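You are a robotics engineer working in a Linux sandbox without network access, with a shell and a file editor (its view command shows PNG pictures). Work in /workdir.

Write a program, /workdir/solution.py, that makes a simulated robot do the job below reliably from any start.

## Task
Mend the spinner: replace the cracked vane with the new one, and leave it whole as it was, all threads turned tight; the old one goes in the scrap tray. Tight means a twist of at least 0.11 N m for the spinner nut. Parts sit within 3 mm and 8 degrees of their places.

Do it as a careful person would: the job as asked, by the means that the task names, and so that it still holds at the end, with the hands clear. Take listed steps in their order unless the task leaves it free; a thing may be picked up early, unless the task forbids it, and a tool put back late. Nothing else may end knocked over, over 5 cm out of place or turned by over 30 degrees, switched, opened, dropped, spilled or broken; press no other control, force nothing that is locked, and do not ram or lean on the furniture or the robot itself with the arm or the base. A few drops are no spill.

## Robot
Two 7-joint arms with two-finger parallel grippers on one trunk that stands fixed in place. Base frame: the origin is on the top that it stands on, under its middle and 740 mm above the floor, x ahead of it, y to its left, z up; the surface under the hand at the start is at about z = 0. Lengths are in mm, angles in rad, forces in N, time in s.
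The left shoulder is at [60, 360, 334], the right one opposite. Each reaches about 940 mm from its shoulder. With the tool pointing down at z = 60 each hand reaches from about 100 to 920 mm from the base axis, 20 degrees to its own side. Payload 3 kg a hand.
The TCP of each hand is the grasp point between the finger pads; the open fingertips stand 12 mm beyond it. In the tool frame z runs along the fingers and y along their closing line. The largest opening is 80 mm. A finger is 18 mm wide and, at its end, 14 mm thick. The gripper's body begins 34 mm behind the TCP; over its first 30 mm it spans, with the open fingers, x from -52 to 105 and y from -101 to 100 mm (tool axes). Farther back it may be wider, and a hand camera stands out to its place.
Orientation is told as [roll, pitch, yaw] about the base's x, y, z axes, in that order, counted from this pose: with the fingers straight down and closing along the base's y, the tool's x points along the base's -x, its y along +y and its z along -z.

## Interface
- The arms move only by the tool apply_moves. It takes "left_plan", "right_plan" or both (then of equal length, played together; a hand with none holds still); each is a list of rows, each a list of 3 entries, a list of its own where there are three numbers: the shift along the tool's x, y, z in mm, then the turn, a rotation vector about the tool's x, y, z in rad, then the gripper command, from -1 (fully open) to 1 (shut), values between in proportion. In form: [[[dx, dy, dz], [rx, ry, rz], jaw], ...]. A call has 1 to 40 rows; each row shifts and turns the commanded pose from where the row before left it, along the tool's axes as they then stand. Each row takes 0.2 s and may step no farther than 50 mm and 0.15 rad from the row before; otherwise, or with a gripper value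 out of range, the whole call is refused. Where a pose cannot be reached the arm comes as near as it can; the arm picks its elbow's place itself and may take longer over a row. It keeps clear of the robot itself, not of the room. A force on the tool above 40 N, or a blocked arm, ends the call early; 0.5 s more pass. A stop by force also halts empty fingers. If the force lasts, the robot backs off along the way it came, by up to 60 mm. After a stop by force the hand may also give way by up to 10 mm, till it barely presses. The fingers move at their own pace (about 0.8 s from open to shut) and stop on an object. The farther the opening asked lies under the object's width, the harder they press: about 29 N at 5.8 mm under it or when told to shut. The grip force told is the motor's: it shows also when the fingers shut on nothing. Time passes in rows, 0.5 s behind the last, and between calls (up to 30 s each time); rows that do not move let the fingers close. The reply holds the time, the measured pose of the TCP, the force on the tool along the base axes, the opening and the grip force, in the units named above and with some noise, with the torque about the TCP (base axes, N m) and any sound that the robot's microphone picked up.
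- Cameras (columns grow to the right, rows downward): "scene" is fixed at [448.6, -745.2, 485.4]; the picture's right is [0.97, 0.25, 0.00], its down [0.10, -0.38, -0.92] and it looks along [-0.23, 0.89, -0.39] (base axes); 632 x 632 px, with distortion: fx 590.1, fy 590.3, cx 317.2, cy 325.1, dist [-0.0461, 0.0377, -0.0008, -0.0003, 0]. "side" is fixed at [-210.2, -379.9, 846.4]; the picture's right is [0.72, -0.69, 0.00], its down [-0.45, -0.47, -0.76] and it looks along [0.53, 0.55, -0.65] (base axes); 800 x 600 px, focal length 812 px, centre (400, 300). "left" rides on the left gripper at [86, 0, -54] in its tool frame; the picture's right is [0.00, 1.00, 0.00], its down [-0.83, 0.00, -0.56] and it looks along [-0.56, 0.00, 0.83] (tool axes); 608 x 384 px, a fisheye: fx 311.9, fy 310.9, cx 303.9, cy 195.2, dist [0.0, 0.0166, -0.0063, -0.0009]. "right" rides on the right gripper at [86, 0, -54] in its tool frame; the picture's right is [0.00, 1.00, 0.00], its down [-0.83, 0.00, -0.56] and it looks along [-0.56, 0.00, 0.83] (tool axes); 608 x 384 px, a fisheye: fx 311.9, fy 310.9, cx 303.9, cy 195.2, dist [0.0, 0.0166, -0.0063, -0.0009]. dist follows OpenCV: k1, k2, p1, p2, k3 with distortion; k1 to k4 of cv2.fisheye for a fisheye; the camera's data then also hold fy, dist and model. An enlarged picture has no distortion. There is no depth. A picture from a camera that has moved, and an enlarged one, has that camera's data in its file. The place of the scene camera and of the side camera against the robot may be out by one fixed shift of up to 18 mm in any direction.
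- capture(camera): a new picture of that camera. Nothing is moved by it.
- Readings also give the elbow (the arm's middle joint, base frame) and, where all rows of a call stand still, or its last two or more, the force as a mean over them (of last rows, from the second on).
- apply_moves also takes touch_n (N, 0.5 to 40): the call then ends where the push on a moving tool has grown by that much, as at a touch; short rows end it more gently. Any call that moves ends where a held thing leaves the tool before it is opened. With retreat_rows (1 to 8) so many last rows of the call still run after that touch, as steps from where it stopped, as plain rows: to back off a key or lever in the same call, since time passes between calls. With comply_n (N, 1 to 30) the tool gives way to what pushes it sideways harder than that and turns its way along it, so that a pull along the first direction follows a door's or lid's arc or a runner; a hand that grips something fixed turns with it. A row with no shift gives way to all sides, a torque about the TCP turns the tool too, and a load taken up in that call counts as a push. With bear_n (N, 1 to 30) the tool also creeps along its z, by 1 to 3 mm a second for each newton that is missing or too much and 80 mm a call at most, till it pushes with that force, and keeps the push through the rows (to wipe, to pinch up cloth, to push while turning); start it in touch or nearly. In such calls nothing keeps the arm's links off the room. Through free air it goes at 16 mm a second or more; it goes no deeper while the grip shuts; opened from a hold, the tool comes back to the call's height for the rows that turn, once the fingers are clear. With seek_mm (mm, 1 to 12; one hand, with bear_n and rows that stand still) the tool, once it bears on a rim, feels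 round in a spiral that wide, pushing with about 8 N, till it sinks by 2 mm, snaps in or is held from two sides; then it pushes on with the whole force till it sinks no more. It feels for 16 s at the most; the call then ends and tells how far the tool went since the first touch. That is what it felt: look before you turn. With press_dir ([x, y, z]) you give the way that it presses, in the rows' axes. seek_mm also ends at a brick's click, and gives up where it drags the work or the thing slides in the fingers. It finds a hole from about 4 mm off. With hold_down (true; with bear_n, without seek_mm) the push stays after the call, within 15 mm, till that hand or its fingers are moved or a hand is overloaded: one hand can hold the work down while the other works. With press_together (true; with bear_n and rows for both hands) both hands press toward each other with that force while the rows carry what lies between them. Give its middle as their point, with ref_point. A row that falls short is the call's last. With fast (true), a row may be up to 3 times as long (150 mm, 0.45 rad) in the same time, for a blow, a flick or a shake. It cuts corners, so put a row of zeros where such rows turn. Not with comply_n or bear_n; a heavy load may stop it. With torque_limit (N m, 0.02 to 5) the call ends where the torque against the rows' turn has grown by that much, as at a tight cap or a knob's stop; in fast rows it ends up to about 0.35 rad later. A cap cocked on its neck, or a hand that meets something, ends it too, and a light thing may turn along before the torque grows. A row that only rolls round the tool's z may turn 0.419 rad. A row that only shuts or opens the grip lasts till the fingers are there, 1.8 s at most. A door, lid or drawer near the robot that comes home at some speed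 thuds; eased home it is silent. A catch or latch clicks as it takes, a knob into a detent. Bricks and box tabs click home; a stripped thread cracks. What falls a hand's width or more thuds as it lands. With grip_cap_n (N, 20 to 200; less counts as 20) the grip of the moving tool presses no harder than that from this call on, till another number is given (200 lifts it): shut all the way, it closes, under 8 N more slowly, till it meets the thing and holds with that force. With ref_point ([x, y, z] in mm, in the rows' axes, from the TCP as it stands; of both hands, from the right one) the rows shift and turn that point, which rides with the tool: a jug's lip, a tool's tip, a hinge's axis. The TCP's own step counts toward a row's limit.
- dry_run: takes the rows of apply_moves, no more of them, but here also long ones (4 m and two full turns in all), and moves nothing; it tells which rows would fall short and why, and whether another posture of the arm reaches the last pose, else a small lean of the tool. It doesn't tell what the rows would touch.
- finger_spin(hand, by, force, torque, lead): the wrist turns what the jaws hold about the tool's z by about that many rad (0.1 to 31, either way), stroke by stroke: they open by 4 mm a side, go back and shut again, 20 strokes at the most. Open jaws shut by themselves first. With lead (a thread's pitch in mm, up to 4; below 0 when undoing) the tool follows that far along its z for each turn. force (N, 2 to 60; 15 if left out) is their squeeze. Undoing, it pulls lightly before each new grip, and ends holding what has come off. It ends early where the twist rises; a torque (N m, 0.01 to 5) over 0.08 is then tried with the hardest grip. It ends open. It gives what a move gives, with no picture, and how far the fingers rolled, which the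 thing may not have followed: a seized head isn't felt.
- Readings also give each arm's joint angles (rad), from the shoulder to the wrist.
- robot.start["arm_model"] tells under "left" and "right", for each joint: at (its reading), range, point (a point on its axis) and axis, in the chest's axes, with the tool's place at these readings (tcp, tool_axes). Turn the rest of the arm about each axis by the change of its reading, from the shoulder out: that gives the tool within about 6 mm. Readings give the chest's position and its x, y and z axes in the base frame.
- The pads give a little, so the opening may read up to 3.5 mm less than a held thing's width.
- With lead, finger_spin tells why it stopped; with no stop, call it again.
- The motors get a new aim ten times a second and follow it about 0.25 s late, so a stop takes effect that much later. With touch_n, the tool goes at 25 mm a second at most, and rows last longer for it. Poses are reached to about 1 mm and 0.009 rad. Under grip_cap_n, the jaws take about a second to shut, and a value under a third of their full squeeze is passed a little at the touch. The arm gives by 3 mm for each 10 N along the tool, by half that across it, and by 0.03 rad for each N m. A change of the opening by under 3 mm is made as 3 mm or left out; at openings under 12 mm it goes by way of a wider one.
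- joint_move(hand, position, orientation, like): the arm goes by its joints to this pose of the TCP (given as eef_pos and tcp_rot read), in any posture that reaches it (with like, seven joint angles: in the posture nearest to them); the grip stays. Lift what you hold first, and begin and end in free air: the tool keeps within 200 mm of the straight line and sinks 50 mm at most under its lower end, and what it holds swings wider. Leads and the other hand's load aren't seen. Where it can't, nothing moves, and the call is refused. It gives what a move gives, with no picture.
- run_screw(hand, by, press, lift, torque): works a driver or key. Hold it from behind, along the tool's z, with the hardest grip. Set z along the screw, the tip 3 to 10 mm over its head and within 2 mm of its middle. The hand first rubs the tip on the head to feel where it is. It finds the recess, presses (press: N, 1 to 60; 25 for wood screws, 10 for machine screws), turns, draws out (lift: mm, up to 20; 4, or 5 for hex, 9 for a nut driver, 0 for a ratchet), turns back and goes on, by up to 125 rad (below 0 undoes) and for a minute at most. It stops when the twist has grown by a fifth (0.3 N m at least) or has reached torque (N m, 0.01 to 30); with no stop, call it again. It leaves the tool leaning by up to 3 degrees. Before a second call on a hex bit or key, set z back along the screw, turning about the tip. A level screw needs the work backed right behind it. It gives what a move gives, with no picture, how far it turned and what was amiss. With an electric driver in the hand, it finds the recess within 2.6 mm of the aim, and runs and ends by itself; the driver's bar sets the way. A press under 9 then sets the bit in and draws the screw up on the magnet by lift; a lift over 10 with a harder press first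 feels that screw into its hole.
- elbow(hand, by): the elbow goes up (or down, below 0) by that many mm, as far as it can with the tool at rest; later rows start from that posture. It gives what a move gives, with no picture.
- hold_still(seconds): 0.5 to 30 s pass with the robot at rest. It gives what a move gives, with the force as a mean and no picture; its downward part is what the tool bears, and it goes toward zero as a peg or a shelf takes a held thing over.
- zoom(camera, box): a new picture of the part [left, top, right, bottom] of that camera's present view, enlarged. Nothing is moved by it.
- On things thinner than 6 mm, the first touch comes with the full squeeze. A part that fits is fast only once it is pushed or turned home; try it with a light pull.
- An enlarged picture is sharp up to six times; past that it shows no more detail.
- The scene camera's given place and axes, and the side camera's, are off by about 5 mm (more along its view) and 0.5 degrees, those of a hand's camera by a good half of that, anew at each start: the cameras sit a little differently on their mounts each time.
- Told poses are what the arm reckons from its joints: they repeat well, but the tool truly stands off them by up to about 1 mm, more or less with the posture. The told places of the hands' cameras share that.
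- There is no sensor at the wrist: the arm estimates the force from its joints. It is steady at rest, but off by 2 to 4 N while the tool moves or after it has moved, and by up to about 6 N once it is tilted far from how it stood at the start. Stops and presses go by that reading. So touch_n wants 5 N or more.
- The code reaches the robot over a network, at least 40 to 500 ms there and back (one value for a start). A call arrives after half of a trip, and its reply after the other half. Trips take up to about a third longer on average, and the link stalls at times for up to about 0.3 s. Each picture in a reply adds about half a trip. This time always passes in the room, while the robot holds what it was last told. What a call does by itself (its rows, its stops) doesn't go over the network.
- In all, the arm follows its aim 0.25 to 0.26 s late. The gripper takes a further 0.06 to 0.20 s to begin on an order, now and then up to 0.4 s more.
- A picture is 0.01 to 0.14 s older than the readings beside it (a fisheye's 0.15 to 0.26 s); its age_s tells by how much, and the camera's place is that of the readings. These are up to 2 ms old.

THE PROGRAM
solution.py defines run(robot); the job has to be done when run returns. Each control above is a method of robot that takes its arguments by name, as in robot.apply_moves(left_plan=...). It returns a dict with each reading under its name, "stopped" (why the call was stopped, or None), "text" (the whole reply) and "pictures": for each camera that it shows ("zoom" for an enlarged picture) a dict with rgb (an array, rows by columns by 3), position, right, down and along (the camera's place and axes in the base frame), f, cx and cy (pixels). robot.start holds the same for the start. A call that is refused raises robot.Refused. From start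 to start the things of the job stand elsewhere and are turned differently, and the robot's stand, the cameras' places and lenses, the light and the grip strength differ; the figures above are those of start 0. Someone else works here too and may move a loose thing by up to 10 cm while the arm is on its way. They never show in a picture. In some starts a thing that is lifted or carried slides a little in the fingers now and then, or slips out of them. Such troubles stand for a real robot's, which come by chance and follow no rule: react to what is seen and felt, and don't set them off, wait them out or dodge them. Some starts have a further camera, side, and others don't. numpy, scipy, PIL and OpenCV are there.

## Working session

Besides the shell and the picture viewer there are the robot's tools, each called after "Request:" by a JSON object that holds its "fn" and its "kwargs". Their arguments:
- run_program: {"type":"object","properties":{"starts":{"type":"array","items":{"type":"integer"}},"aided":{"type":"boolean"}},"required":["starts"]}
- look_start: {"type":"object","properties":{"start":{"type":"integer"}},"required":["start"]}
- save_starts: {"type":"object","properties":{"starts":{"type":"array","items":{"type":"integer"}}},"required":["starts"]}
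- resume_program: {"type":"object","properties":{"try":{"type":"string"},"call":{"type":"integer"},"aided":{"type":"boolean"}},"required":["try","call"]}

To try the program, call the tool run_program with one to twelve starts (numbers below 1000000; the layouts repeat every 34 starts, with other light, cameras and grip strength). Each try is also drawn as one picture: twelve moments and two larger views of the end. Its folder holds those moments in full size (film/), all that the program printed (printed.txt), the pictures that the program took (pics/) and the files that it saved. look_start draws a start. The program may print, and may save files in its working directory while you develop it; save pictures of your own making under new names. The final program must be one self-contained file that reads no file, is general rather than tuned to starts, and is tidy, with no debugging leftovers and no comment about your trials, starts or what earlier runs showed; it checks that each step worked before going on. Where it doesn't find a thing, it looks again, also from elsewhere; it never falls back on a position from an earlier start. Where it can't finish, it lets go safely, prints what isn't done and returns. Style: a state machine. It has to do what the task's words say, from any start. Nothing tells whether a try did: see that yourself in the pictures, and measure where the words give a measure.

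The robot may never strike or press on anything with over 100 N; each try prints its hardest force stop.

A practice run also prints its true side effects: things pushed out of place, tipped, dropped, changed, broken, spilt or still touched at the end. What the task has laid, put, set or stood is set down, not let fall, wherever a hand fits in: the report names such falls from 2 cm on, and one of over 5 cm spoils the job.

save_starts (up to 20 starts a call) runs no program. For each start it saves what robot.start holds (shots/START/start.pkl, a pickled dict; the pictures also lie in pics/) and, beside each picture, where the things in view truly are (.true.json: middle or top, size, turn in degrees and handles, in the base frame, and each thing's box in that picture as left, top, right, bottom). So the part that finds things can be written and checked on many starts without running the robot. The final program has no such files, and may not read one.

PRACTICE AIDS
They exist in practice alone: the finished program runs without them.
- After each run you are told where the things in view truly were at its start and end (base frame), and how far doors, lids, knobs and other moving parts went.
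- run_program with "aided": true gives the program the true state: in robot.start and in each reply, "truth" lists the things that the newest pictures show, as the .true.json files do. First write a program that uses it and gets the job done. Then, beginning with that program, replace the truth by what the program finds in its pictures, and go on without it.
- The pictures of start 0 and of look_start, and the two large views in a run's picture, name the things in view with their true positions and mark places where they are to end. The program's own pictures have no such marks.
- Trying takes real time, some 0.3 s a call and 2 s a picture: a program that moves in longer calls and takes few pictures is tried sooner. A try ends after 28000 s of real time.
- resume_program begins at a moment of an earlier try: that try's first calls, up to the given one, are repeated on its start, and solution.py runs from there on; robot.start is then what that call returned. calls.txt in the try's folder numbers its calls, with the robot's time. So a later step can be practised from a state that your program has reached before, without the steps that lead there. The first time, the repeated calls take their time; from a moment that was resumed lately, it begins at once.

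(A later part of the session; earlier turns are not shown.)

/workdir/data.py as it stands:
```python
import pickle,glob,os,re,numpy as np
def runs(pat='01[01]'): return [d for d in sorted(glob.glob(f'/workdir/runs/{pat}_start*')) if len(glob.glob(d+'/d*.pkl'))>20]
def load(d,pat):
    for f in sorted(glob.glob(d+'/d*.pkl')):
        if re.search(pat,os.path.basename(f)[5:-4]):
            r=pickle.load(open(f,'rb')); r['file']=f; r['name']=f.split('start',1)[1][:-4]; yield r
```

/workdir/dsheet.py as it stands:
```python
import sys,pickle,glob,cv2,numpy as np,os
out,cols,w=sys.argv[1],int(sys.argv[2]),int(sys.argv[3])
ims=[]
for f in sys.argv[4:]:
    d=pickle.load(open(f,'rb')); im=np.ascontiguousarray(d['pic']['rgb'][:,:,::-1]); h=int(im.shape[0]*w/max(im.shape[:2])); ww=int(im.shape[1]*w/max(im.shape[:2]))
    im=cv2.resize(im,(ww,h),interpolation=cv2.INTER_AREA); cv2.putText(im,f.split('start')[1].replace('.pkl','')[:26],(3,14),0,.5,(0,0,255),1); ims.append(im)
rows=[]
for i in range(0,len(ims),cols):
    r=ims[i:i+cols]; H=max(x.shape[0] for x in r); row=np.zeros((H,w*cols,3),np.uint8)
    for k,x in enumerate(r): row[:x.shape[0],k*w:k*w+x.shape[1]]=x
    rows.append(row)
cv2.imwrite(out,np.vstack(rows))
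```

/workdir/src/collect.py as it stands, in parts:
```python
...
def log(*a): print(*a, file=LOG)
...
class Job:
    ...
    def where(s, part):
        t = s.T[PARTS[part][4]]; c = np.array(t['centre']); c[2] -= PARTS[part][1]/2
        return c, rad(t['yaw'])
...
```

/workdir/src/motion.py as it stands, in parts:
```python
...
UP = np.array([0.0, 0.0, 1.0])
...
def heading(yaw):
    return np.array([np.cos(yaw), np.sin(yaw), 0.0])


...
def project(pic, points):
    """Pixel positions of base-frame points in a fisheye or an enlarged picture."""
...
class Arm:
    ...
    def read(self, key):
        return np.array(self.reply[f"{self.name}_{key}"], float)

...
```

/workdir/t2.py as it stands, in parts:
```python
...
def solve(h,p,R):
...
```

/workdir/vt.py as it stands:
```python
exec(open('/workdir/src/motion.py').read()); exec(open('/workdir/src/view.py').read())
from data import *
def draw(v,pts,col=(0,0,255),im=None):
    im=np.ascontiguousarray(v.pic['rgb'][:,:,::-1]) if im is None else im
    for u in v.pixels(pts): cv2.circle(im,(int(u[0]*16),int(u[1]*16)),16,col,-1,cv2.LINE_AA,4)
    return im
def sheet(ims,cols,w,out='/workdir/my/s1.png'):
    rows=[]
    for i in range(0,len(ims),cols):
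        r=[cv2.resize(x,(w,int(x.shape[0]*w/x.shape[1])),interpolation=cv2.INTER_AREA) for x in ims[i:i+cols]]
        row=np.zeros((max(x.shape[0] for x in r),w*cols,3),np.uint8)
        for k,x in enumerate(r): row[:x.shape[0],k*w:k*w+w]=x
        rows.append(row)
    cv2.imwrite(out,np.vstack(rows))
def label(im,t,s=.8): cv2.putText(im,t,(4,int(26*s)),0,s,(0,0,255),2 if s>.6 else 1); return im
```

View /workdir/my/s1.png

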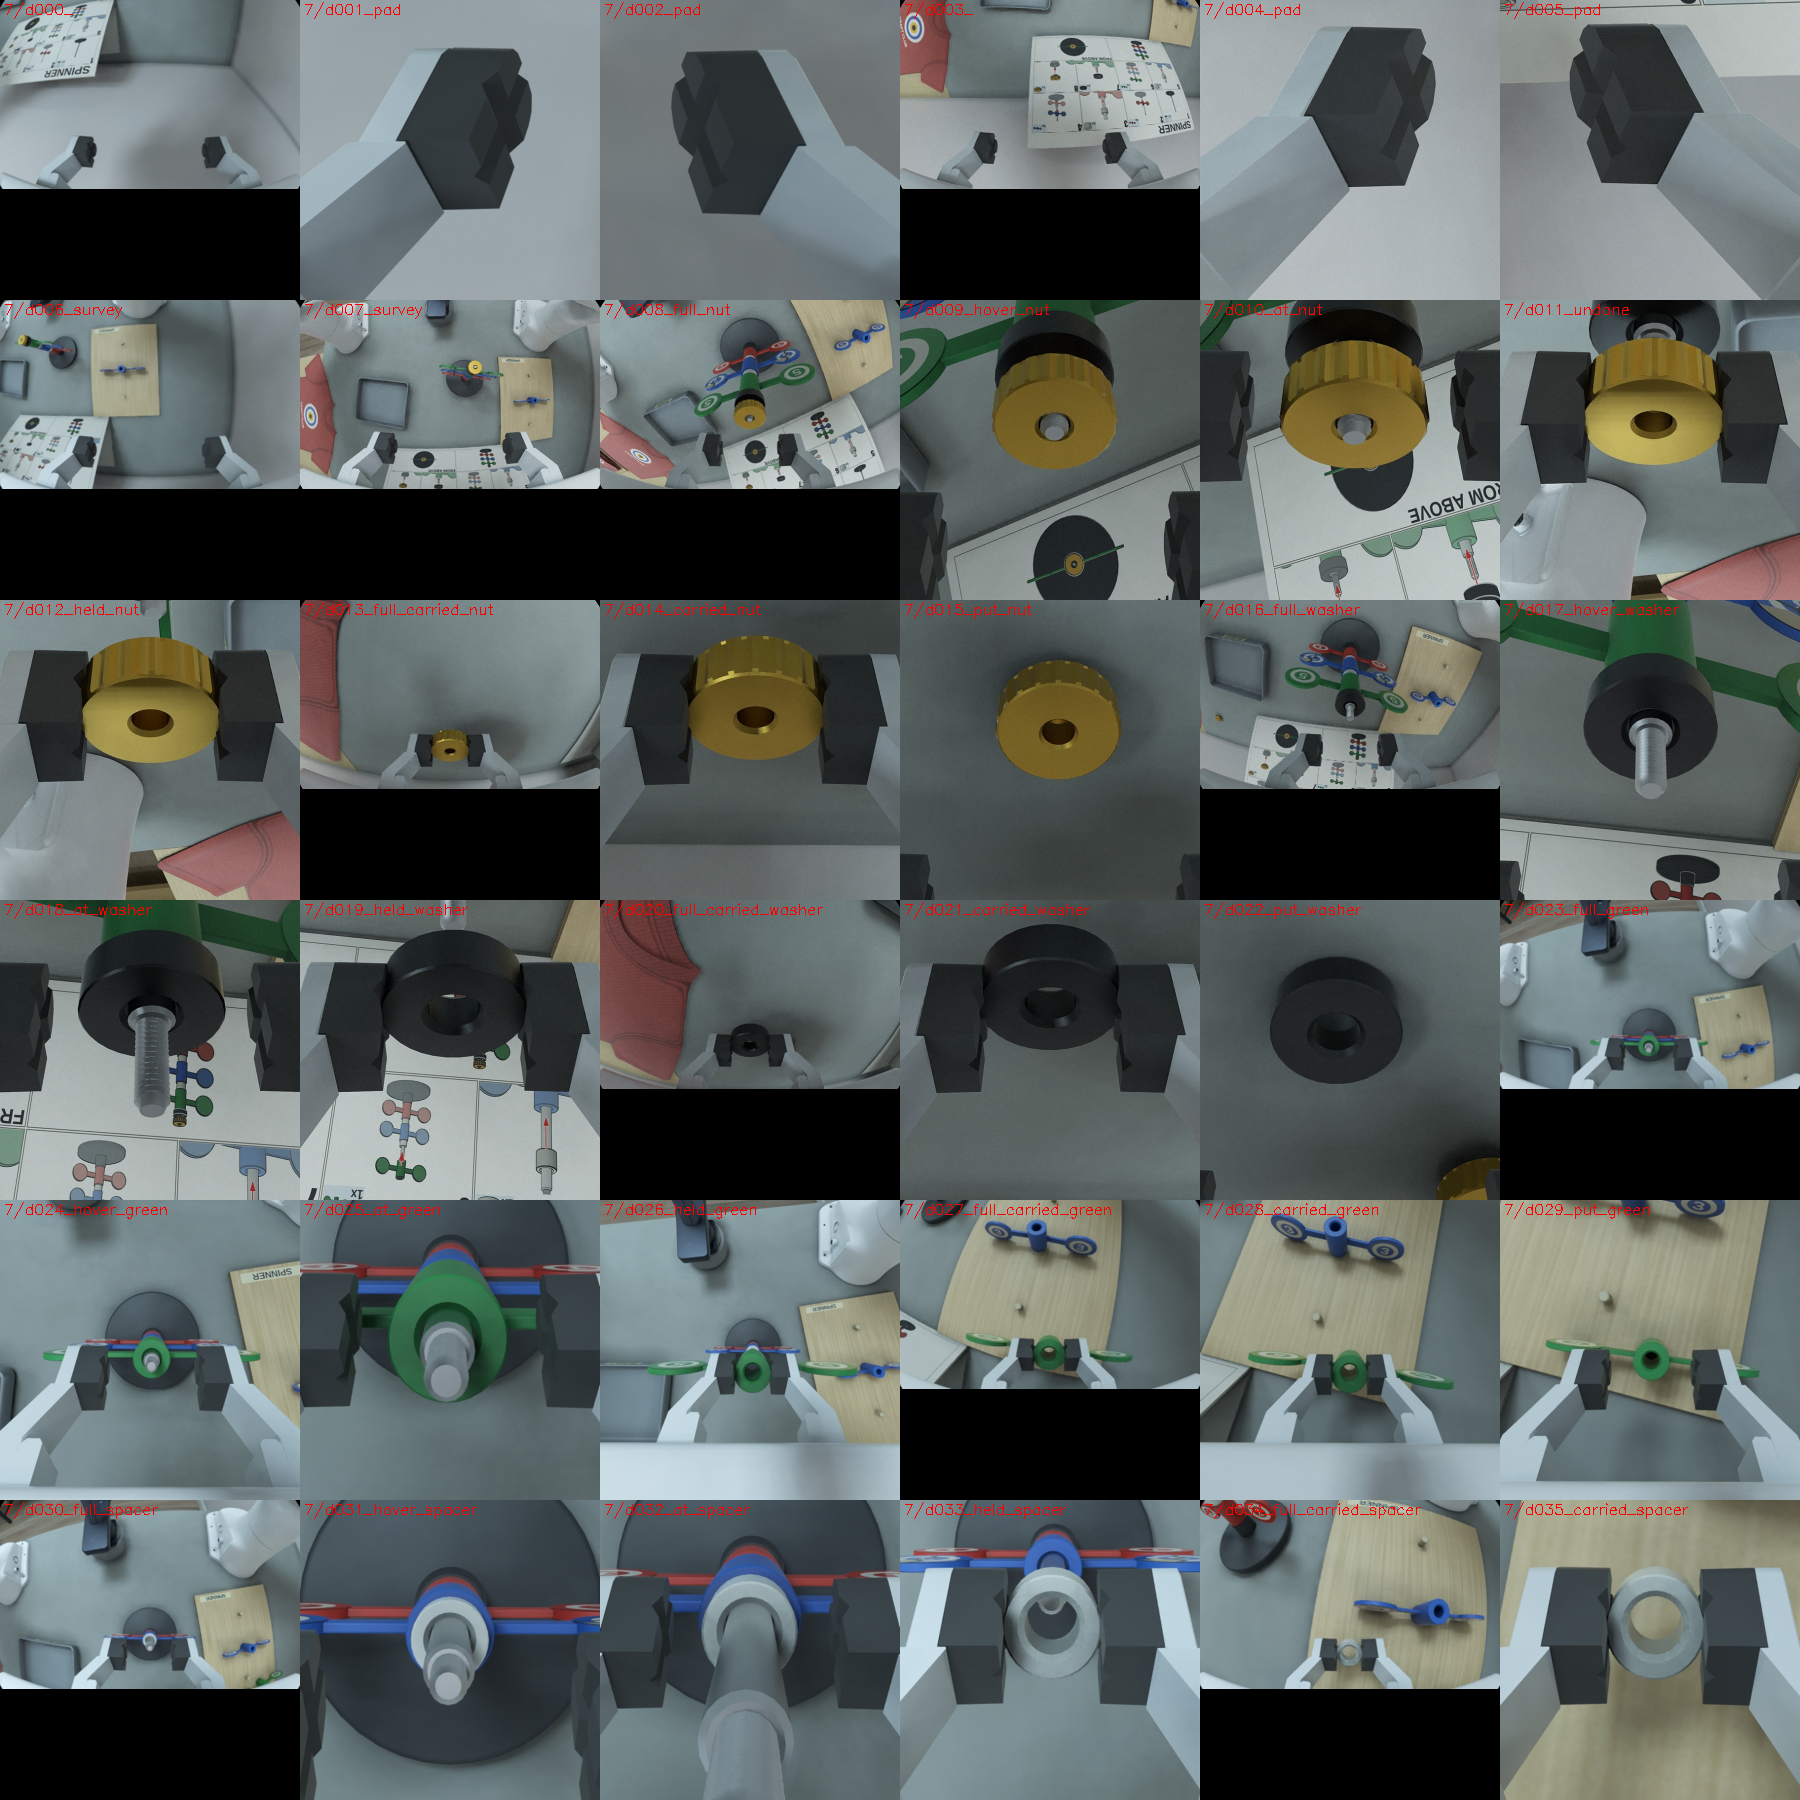

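```bash
cd /workdir && python3 dsheet.py my/s1.png 6 300 $(ls runs/011_start7/d*.pkl | egrep 'd0(36|4[3-9]|5[0-3]|55|59|6[0-3]|7[4-9]|8[0-9]|9[0-7])')
```

```text
(no output)
```

View /workdir/my/s1.png

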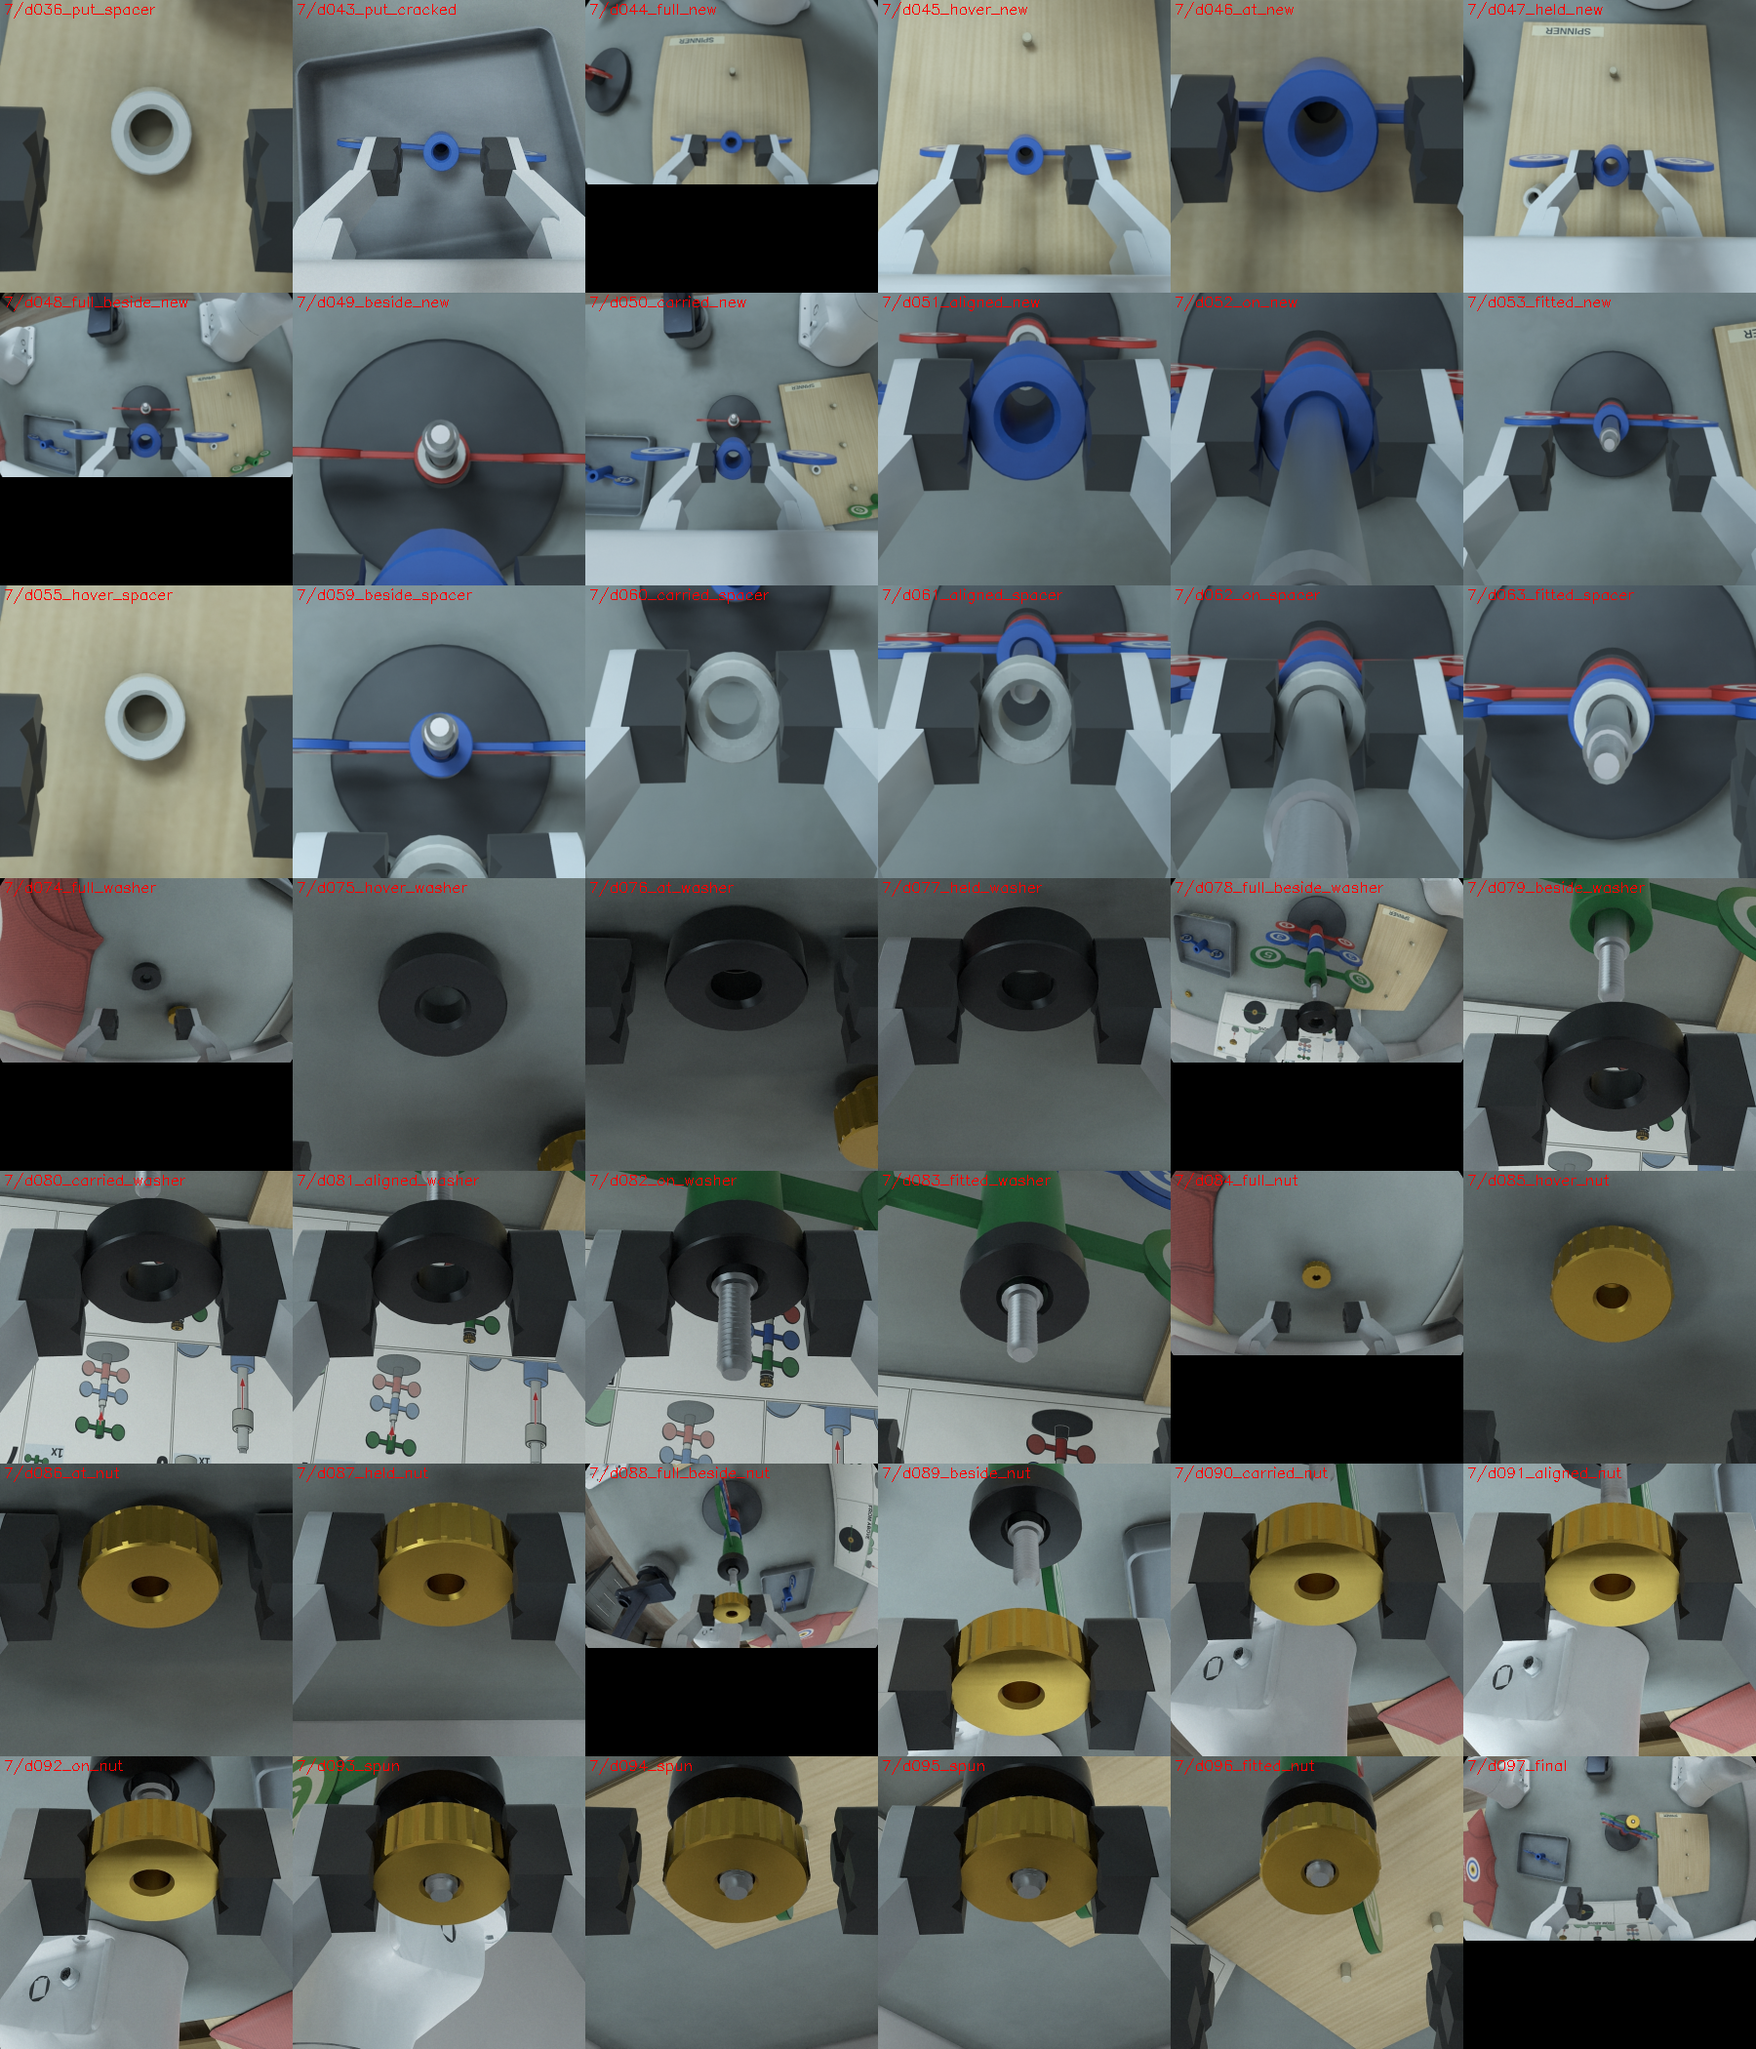

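```bash
cd /workdir && python3 dsheet.py my/s1.png 4 456 $(ls runs/01[01]_start*/d007_survey.pkl)
```

```text
(no output)
```

View /workdir/my/s1.png

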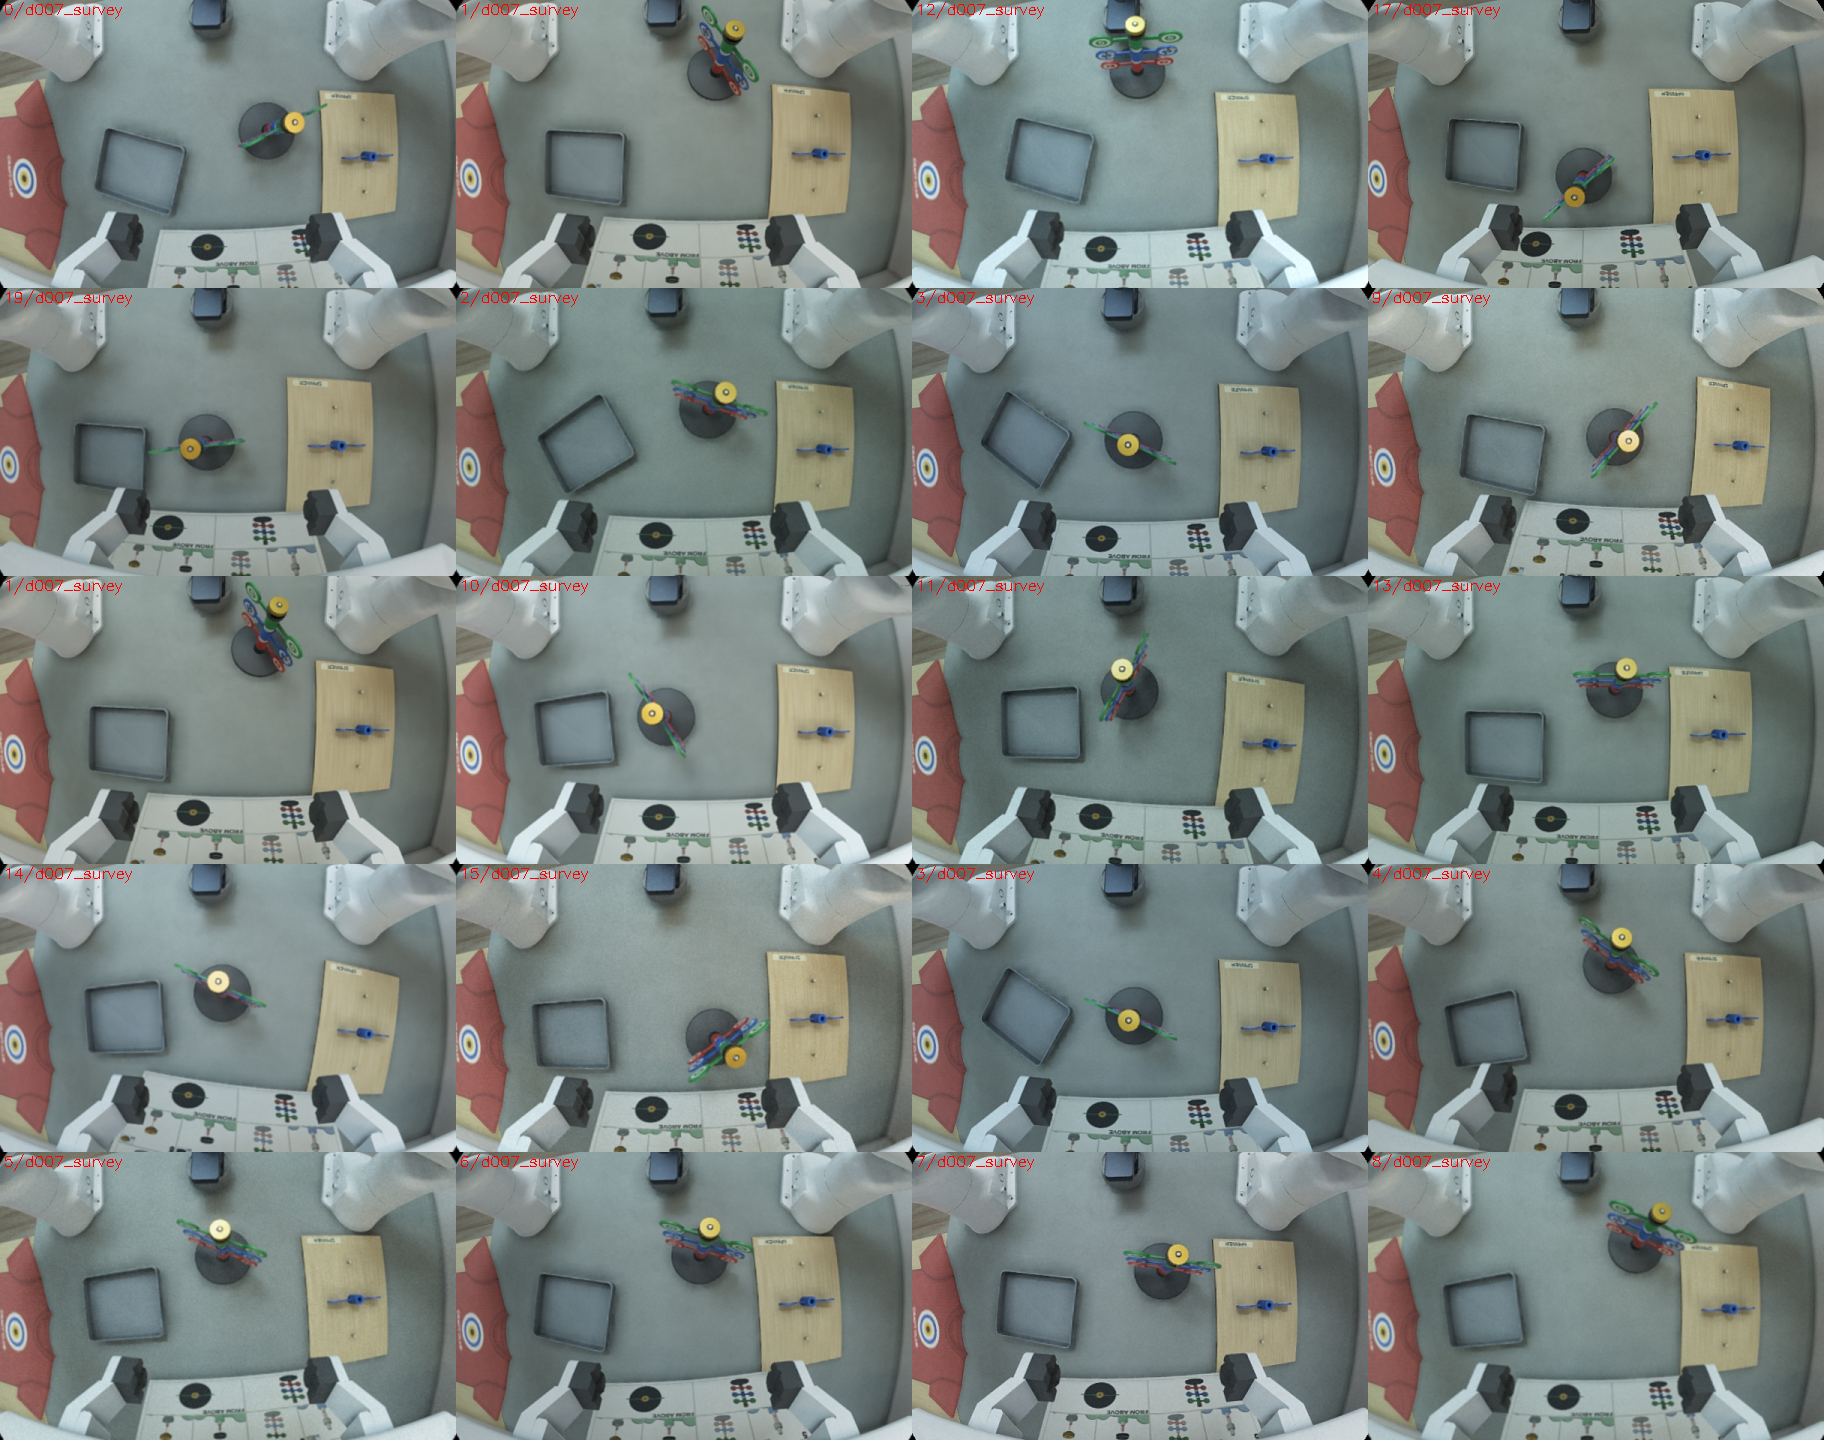

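```bash
cd /workdir && cat > t5.py <<'EOF'
from vt import *
d=runs()[-2]; rs=list(load(d,'^pad'))
ims=[]
for r in rs[2:]:
    im=np.ascontiguousarray(r['pic']['rgb'][:,:,::-1]); im=(255*(im/255.)**.55).astype(np.uint8); ims.append(im)
    print(r['opening'],{k:np.round(v,3) for k,v in r['pic'].items() if k in('f','cx','cy')}, r['R'].T@(r['pic']['position']-r['p']))
sheet(ims,2,700)
print([float(r['opening']) for d in runs() for r in load(d,'^start')])
EOF
python3 t5.py
```

```text
80.0 {'f': np.float64(1312.3), 'cx': np.float64(956.7), 'cy': np.float64(-282.8)} [ 86.5          0.40859933 -54.2992914 ]
80.0 {'f': np.float64(1319.9), 'cx': np.float64(-343.4), 'cy': np.float64(-290.3)} [ 86.5          0.40859933 -54.2992914 ]
[80.2, 80.2, 80.0, 80.0, 80.1, 80.1, 80.2, 80.2, 79.9, 79.9, 80.0, 80.0, 80.0, 80.0, 79.9, 79.9, 79.9, 79.9, 79.9, 79.9, 79.9, 79.9, 80.2, 80.2, 80.0, 80.0, 80.0, 80.0, 80.0, 80.0, 80.0, 80.0, 80.0, 80.0, 80.0, 80.0]
```

View /workdir/my/s1.png

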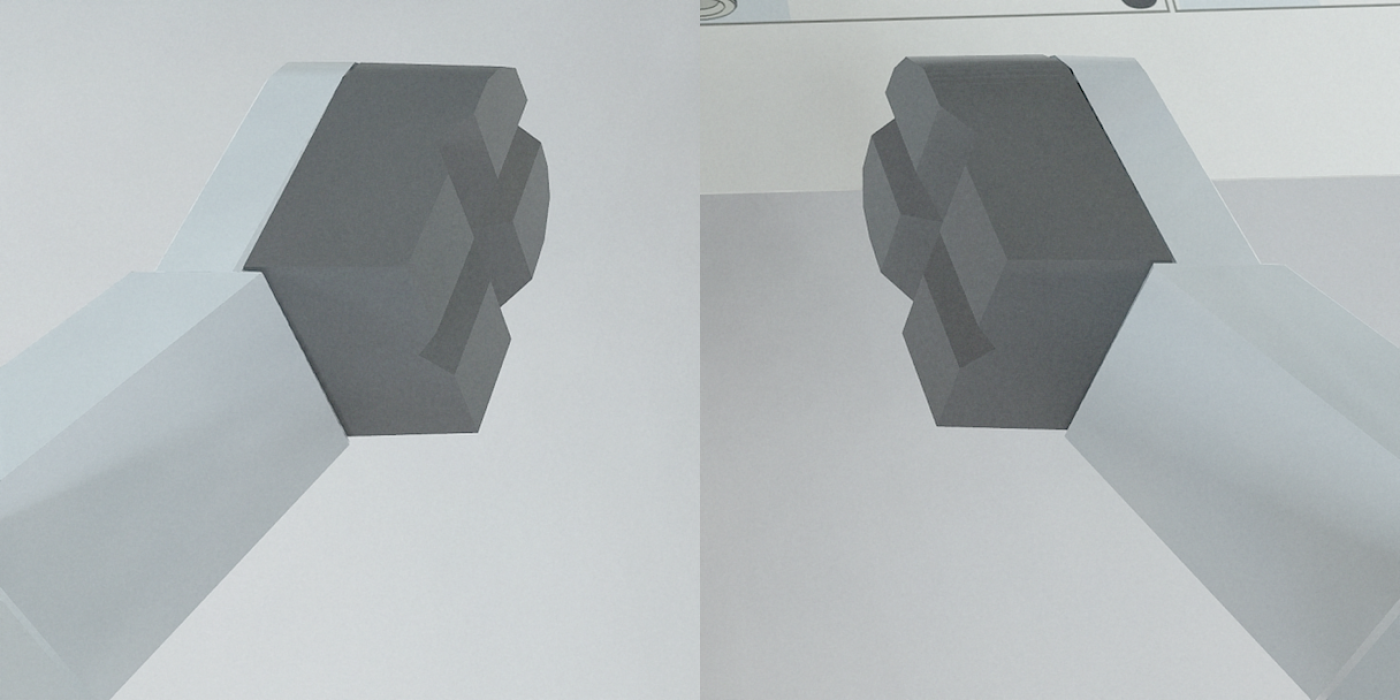

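```bash
cd /workdir && cat > t5.py <<'EOF'
from vt import *
np.set_printoptions(suppress=True,linewidth=200)
for d in runs()[::3]:
    rs=list(load(d,'.'))
    for arm in ('left','right'):
        m=np.array([np.r_[r['R'].T@(r['pic']['position']-r['p']), r['R'].T@r['pic']['along'], (r['R'].T@r['pic']['right'])[[0,2]]] for r in rs if r['arm']==arm])
        print(d[-10:],arm,len(m),m.mean(0).round(3),m.std(0).round(3))
r=rs[0]; print({k:v for k,v in r['pic'].items() if k!='rgb'})
EOF
python3 t5.py
```

```text
010_start0 left 48 [ 86.774   0.086 -54.204  -0.563  -0.001   0.827  -0.002  -0.   ] [0.208 0.168 0.255 0.001 0.001 0.    0.001 0.001]
010_start0 right 50 [ 86.116  -0.132 -54.275  -0.562  -0.002   0.827  -0.002   0.001] [0.213 0.218 0.209 0.001 0.001 0.    0.001 0.001]
10_start19 left 48 [ 86.335   0.335 -54.72   -0.563   0.001   0.826  -0.     -0.001] [0.309 0.232 0.248 0.001 0.001 0.001 0.    0.001]
10_start19 right 50 [ 85.852  -0.082 -53.424  -0.562   0.      0.827  -0.001  -0.001] [0.265 0.244 0.234 0.001 0.001 0.001 0.001 0.001]
011_start1 left 18 [ 86.428   0.094 -54.742  -0.563   0.002   0.827   0.002  -0.001] [0.367 0.403 0.18  0.001 0.001 0.001 0.001 0.001]
011_start1 right 19 [ 86.518   0.23  -54.226  -0.563   0.003   0.827   0.002  -0.002] [0.169 0.169 0.181 0.001 0.001 0.001 0.001 0.001]
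11_start13 left 52 [ 86.872   0.148 -54.221  -0.563  -0.001   0.826  -0.002  -0.   ] [0.156 0.161 0.178 0.001 0.001 0.    0.    0.001]
11_start13 right 50 [ 86.099  -0.183 -54.323  -0.563  -0.001   0.827  -0.001   0.001] [0.236 0.243 0.152 0.001 0.001 0.    0.001 0.001]
011_start3 left 48 [ 86.772  -0.405 -54.448  -0.562  -0.      0.827   0.001   0.001] [0.235 0.221 0.245 0.001 0.001 0.001 0.    0.001]
011_start3 right 50 [ 85.976   0.11  -54.3    -0.562   0.      0.827   0.001   0.   ] [0.25  0.225 0.196 0.001 0.001 0.001 0.001 0.001]
011_start6 left 48 [ 86.24    0.19  -54.629  -0.563  -0.001   0.826   0.      0.001] [0.262 0.19  0.217 0.001 0.001 0.001 0.001 0.001]
011_start6 right 50 [ 86.296   0.026 -54.185  -0.562  -0.      0.827   0.001   0.001] [0.264 0.194 0.242 0.001 0.001 0.001 0.001 0.001]
{'position': array([423.9, 265.4, 454.9]), 'right': array([-0.0014,  1.    , -0.0014]), 'down': array([0.8265, 0.0019, 0.563 ]), 'along': array([ 0.563 , -0.0004, -0.8265]), 'f': 311.9, 'cx': 303.9, 'cy': 195.2, 'fy': 310.9, 'dist': array([ 0.    ,  0.0166, -0.0063, -0.0009]), 'model': 'fisheye', 'age_s': 0.211}
```

```bash
cd /workdir && cat > src/solids.py <<'EOF'


def frame(place=(0, 0, 0), axes=np.eye(3)):
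    matrix = np.eye(4)
    matrix[:3, :3], matrix[:3, 3] = axes, place
    return matrix


def upright(place, yaw=0.0):
    return frame(place, Rotation.from_rotvec(yaw * UP).as_matrix())


def carry(pose, points):
    return np.asarray(points, float) @ pose[:3, :3].T + pose[:3, 3]


def segment(start, end):
    """Points along a line, each with its direction."""
    way = np.subtract(end, start, dtype=float)
    length = np.linalg.norm(way)
    count = int(np.ceil(2 * np.sqrt(length)))
    shares = (np.arange(count)[:, None] + 0.5) / count
    return np.hstack([start + shares * way, np.tile(way / length, (count, 1))])


def circle(radius, z):
    """Points round the z axis, each with its direction."""
    angles = np.linspace(0, 2 * np.pi, int(14 * np.sqrt(radius)), endpoint=False)
    cos, sin, zero = np.cos(angles), np.sin(angles), 0 * angles
    return np.stack([radius * cos, radius * sin, zero + z, -sin, cos, zero], 1)


class Tube:
    """A cylinder along z with bevelled ends and, if wanted, a countersunk bore."""

    def __init__(self, radius, bottom, top, bevel=0.0, bore=0.0, sink=0.0, pose=np.eye(4)):
        self.radius, self.bottom, self.top = radius, bottom, top
        self.bevel, self.bore, self.sink, self.pose = bevel, bore, sink, pose

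    def distance(self, points):
        r, z = np.hypot(points[..., 0], points[..., 1]), points[..., 2]
        ends, wall = np.maximum(self.bottom - z, z - self.top), r - self.radius
        gaps = [ends, wall, 0.707 * (ends + wall + self.bevel)]
        if self.bore:
            gaps += [self.bore - r, 0.707 * (ends + self.bore - r + self.sink)]
        return np.max(gaps, 0)

    def edges(self, eye):
        rims = {(self.radius, self.bevel), (self.radius - self.bevel, 0)}
        if self.bore:
            rims |= {(self.bore, self.sink), (self.bore + self.sink, 0)}
        lines = [circle(r, z) for r, depth in sorted(rims) for z in (self.bottom + depth, self.top - depth)]
        if np.hypot(*eye[:2]) > self.radius:
            spread = np.arccos(self.radius / np.hypot(*eye[:2]))
            for angle in np.arctan2(eye[1], eye[0]) + spread * np.array([-1, 1]):
                flank = self.radius * heading(angle)
                lines.append(segment(flank + self.bottom * UP, flank + self.top * UP))
        return np.vstack(lines)


class Box:
    def __init__(self, xs, ys, zs, pose=np.eye(4)):
        self.low, self.high = np.sort([xs, ys, zs]).T.astype(float)
        self.pose = pose
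        self.corners = np.array([np.where(pick, self.high, self.low) for pick in np.ndindex(2, 2, 2)])

    def distance(self, points):
        return np.maximum(self.low - points, points - self.high).max(-1)

    def edges(self, eye):
        pairs = [(i, i + bit) for i in range(8) for bit in (1, 2, 4) if not i & bit]
        return np.vstack([segment(self.corners[i], self.corners[j]) for i, j in pairs])


class Shape:
    """A rigid group of tubes and boxes."""

    def __init__(self, *solids):
        self.solids = solids

    def distance(self, points):
        return np.min([s.distance(carry(np.linalg.inv(s.pose), points)) for s in self.solids], 0)

    def edges(self, eye):
        lines = [(s.pose, s.edges(carry(np.linalg.inv(s.pose), eye))) for s in self.solids]
        return (np.vstack([carry(pose, line[:, :3]) for pose, line in lines]),
                np.vstack([line[:, 3:] @ pose[:3, :3].T for pose, line in lines]))

    def hides(self, points, eye):
        rays = eye - points
        rays /= np.linalg.norm(rays, axis=1)[:, None]
        steps = np.r_[0.3, 0.6, 1.0, 1.5, np.arange(2, 20), np.arange(20, 70, 2)]
        return self.distance(points + steps[:, None, None] * rays).min(0) < -0.04

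    def outline(self, eye):
        """The edges that can be seen from the eye."""
        points, tangents = self.edges(eye)
        shown = ~self.hides(points, eye)
        return points[shown], tangents[shown]
EOF
cat > src/view.py <<'EOF'


class View:
    """A picture of a hand's camera, with the pose that the tool had for it."""

    def __init__(self, pic, mount, shift=np.zeros(3)):
        self.tool = camera_pose(pic) @ np.linalg.inv(mount)
        self.eye = pic["position"] + self.tool[:3, :3] @ shift
        self.pic = dict(pic, position=self.eye)
        self.log = np.log(pic["rgb"].astype(np.float32) + 12)

    def pixels(self, points):
        return project(self.pic, points)

    def scale(self, points):
        """Pixels for each millimetre there."""
        return self.pic["f"] / np.linalg.norm(points - self.eye, axis=-1)

    def sample(self, image, pixels):
        pixels = pixels.astype(np.float32)
        return cv2.remap(image, pixels[..., 0], pixels[..., 1], cv2.INTER_LINEAR, borderValue=(np.nan,) * 4)

    def normals(self, points, tangents):
        along = self.pixels(points + 0.1 * tangents) - self.pixels(points)
        return along[:, ::-1] * [1, -1] / (np.linalg.norm(along, axis=1)[:, None] + 1e-9)

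    def jumps(self, pixels, normals, blur):
        """How much the colour changes across these pixels."""
        image = cv2.GaussianBlur(self.log, (0, 0), blur)
        jump = self.sample(image, pixels + blur * normals) - self.sample(image, pixels - blur * normals)
        return np.sqrt((np.nan_to_num(jump) ** 2).mean(-1))

    def refine(self, outline, pose, slack, reaches=(1.5, 1.0, 0.6, 0.4, 0.3), faint=0.1):
        """Pull a pose on till its outline lies on the picture's edges.

        `slack` tells how far it is expected to shift and to turn, along and about its own axes.
        Gives the pose and the share of the outline that then lies on an edge."""
        slack, moved = np.asarray(slack, float), np.zeros(6)
        offsets = np.linspace(-1.5, 1.5, 31)
        for reach in reaches:
            local, tangents = outline(carry(np.linalg.inv(pose), self.eye))
            for _ in range(2):
                points = carry(pose, local)
                pixels, normals = self.pixels(points), self.normals(points, tangents @ pose[:3, :3].T)
                width = max(reach * np.median(self.scale(points)), 1.0)
                jumps = self.jumps(pixels + width * offsets[:, None, None] * normals, normals, max(0.7, width / 4))
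                peaks = (jumps >= np.roll(jumps, 1, 0)) & (jumps >= np.roll(jumps, -1, 0))
                votes = peaks * jumps / (jumps + faint) * (jumps > faint / 3) * np.exp(-offsets[:, None] ** 2)
                misses, weights = width * offsets[votes.argmax(0)], votes.max(0) ** 2
                ways = [np.tile(axis, (len(local), 1)) for axis in np.eye(3)] + [np.cross(axis, local) for axis in np.eye(3)]
                slopes = np.array([((self.pixels(carry(pose, local + 0.01 * size * way)) - pixels) * normals).sum(1)
                                   for way, size in zip(ways, slack)]) / 0.01
                weighted = slopes * weights / (0.7 * width) ** 2
                step = np.linalg.solve(weighted @ slopes.T + np.eye(6), weighted @ misses - moved)
                moved += step
                pose = pose @ frame(slack[:3] * step[:3], Rotation.from_rotvec(slack[3:] * step[3:]).as_matrix())
        self.last = local, misses / self.scale(points), weights, normals, pixels
        return pose, np.mean(weights > 0.1)
EOF
cat >> src/motion.py <<'EOF'


def camera_pose(pic):
    return frame(pic["position"], np.transpose([pic["right"], pic["down"], pic["along"]]))
EOF
cat > vt.py <<'EOF'
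for _f in ('motion','solids','view'): exec(open(f'/workdir/src/{_f}.py').read())
from data import *
np.set_printoptions(suppress=True,linewidth=200)
MOUNT=frame([86.3,0,-54.3],np.transpose([[0,1,0],[-.8267,0,-.5627],[-.5627,0,.8267]]))
def bgr(v,gamma=.7): return np.ascontiguousarray((255*(v.pic['rgb'][:,:,::-1]/255.)**gamma).astype(np.uint8))
def draw(v,pts,col=(0,0,255),im=None,r=16):
    im=bgr(v) if im is None else im
    for u in v.pixels(pts): cv2.circle(im,(int(u[0]*16),int(u[1]*16)),r,col,-1,cv2.LINE_AA,4)
    return im
def sheet(ims,cols,w,out='/workdir/my/s1.png'):
    rows=[]
    for i in range(0,len(ims),cols):
        r=[cv2.resize(x,(w,int(x.shape[0]*w/x.shape[1])),interpolation=cv2.INTER_AREA) for x in ims[i:i+cols]]
        row=np.zeros((max(x.shape[0] for x in r),w*cols,3),np.uint8)
        for k,x in enumerate(r): row[:x.shape[0],k*w:k*w+w]=x
        rows.append(row)
    cv2.imwrite(out,np.vstack(rows))
def label(im,t,s=.8): cv2.putText(im,t,(4,int(26*s)),0,s,(0,0,255),2 if s>.6 else 1); return im
EOF
cat > t4.py <<'EOF'
from vt import *
import sys
def pads(z0=-7,z1=8.7,t=8.4,t2=7.5,a=9,sides=(-1,1)):
    E=[([a,42,z1],[a,47,z1]),([a,40+t,4],[a,40+t,z0+1]),([a-2,40+t2,z0],[-a+1,40+t2,z0]),([-a,46.5,z0],[-a,41,z0])]
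    L=[segment(np.multiply(p,[1,s,1]),np.multiply(q,[1,s,1])) for s in sides for p,q in E]
    return np.vstack(L),np.concatenate([[i%4]*len(l) for i,l in enumerate(L)])
dims=dict(z0=-7,z1=8.7,t=8.4,t2=7.5)
S=[r for d in runs() for r in load(d,'^start')]
for it in range(3):
  res=[];ims=[]
  L,idx=pads(**dims)
  for r in S:
    v=View(r['pic'],MOUNT)
    pose,q=v.refine(lambda e:(L[:,:3],L[:,3:]),v.tool,[3,3,3,0,0,0],reaches=(3,3,2,1,.6,.4),faint=.4)
    sh=-(np.linalg.inv(v.tool)@pose)[:3,3]
    loc,m,w,n,px=v.last
    o=[]
    for e,way in enumerate(([0,0,1],[0,1,0],[0,1,0],[0,0,1])):
        k=idx==e; W=np.array(way)*np.c_[np.ones(k.sum()),np.sign(loc[k,1]),np.ones(k.sum())]
        g=((v.pixels(carry(pose,loc[k]+.1*W))-v.pixels(carry(pose,loc[k])))*n[k]).sum(1)/.1/v.scale(carry(pose,loc[k]))
        o.append(np.median(m[k]/g))
    res.append([*sh,q,*o])
    if len(ims)<2: ims.append(cv2.resize(draw(v,carry(pose,loc),r=6)[240:340,130:480],None,fx=3,fy=3))
  res=np.array(res); print(dims,res.mean(0).round(2),res.std(0).round(2))
  o=np.median(res,0)[4:]; dims=dict(z1=dims['z1']+o[0],t=dims['t']+o[1],t2=dims['t2']+o[2],z0=dims['z0'])
print(res.round(2)); sheet(ims,1,1050)
EOF
python3 t4.py
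```

```text
{'z0': -7, 'z1': 8.7, 't': 8.4, 't2': 7.5} [-0.95 -0.49 -0.71  0.69 -0.65  0.02  0.1   0.23] [2.24 1.49 2.91 0.16 0.26 0.13 0.11 0.15]
{'z1': np.float64(7.937321824300337), 't': np.float64(8.367340168591088), 't2': np.float64(7.5840487660977844), 'z0': -7} [-1.04 -0.41 -0.65  0.78 -0.29  0.06  0.04  0.26] [2.2  1.5  2.98 0.18 0.17 0.09 0.14 0.15]
{'z1': np.float64(7.6578194127504435), 't': np.float64(8.41073394195071), 't2': np.float64(7.5840487660977844), 'z0': -7} [-1.15 -0.33 -0.62  0.86 -0.11  0.02  0.07  0.23] [2.29 1.5  3.08 0.2  0.1  0.08 0.12 0.11]
[[ 0.15  1.82 -2.3   0.96 -0.05  0.    0.06  0.26]
 [ 0.24  2.13  0.42  0.94 -0.1   0.    0.06  0.28]
 [ 3.52  0.9  -5.42  0.92 -0.1  -0.02  0.    0.28]
 [-0.12 -2.43 -0.49  0.96 -0.1   0.    0.06  0.3 ]
 [ 1.37 -0.41  0.59  0.98 -0.07 -0.04  0.08  0.21]
 [ 2.48 -1.72 -7.12  0.88 -0.26  0.06  0.    0.24]
 [-3.54 -3.45  1.1   0.82 -0.18  0.07  0.06  0.23]
 [ 1.45  0.9  -0.    0.08  0.   -0.04  0.01 -0.  ]
 [ 0.4  -3.05 -2.59  0.92 -0.28  0.02  0.05  0.26]
 [-5.09  0.18  5.4   0.9  -0.07  0.    0.06  0.3 ]
 [-1.13 -0.55 -0.51  0.84 -0.18  0.    0.    0.23]
 [-1.53 -0.54 -1.46  0.94 -0.1   0.    0.06  0.37]
 [ 0.01 -0.23 -1.11  0.82 -0.18  0.    0.06  0.19]
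 [-1.56  0.73  3.42  0.68  0.12  0.32  0.54 -0.05]
 [-4.91 -0.92 -1.82  0.92 -0.16  0.    0.06  0.33]
 [-4.87 -1.92  1.41  0.94 -0.15  0.04  0.06  0.3 ]
 [-4.75  0.03  3.49  1.   -0.02  0.    0.11  0.18]
 [-3.85  0.14  3.59  0.92 -0.1   0.    0.06  0.32]
 [-4.7  -2.38  1.19  0.9  -0.13  0.02  0.    0.25]
 [ 1.84  2.11 -3.2   0.94 -0.15  0.    0.03  0.26]
 [ 0.08 -1.68 -4.17  0.9  -0.28  0.   -0.03  0.26]
 [-0.47 -1.22  0.21  1.   -0.08 -0.02  0.    0.23]
 [-3.31  0.72  3.88  0.86 -0.03 -0.02  0.21  0.27]
 [-0.39  2.02  2.03  0.62  0.15  0.35  0.51 -0.05]
 [ 1.05 -1.16 -4.79  0.98 -0.13 -0.02  0.05  0.24]
 [-0.33  1.25  1.44  0.98 -0.1  -0.05  0.06  0.14]
 [-1.97 -2.59  4.33  0.98 -0.05  0.    0.15  0.18]
 [-2.51 -0.4  -5.05  0.84 -0.18  0.02  0.    0.45]
 [-0.6  -2.53 -3.53  0.86 -0.18  0.    0.    0.3 ]
 [ 1.    1.57 -5.26  0.8  -0.31  0.02 -0.05  0.31]
 [-5.34  0.82  0.99  0.9  -0.08  0.    0.09  0.3 ]
 [-0.47 -0.88 -1.11  0.98 -0.08  0.    0.06  0.14]
 [-0.26  0.76 -2.22  0.84 -0.18  0.02  0.05  0.37]
 [-2.11  0.09 -4.51  0.94 -0.23  0.04  0.    0.35]
 [-0.89  0.02  0.    0.12  0.   -0.05  0.   -0.  ]
 [-0.38  0.09  0.94  0.92 -0.05  0.04  0.06  0.23]]
```

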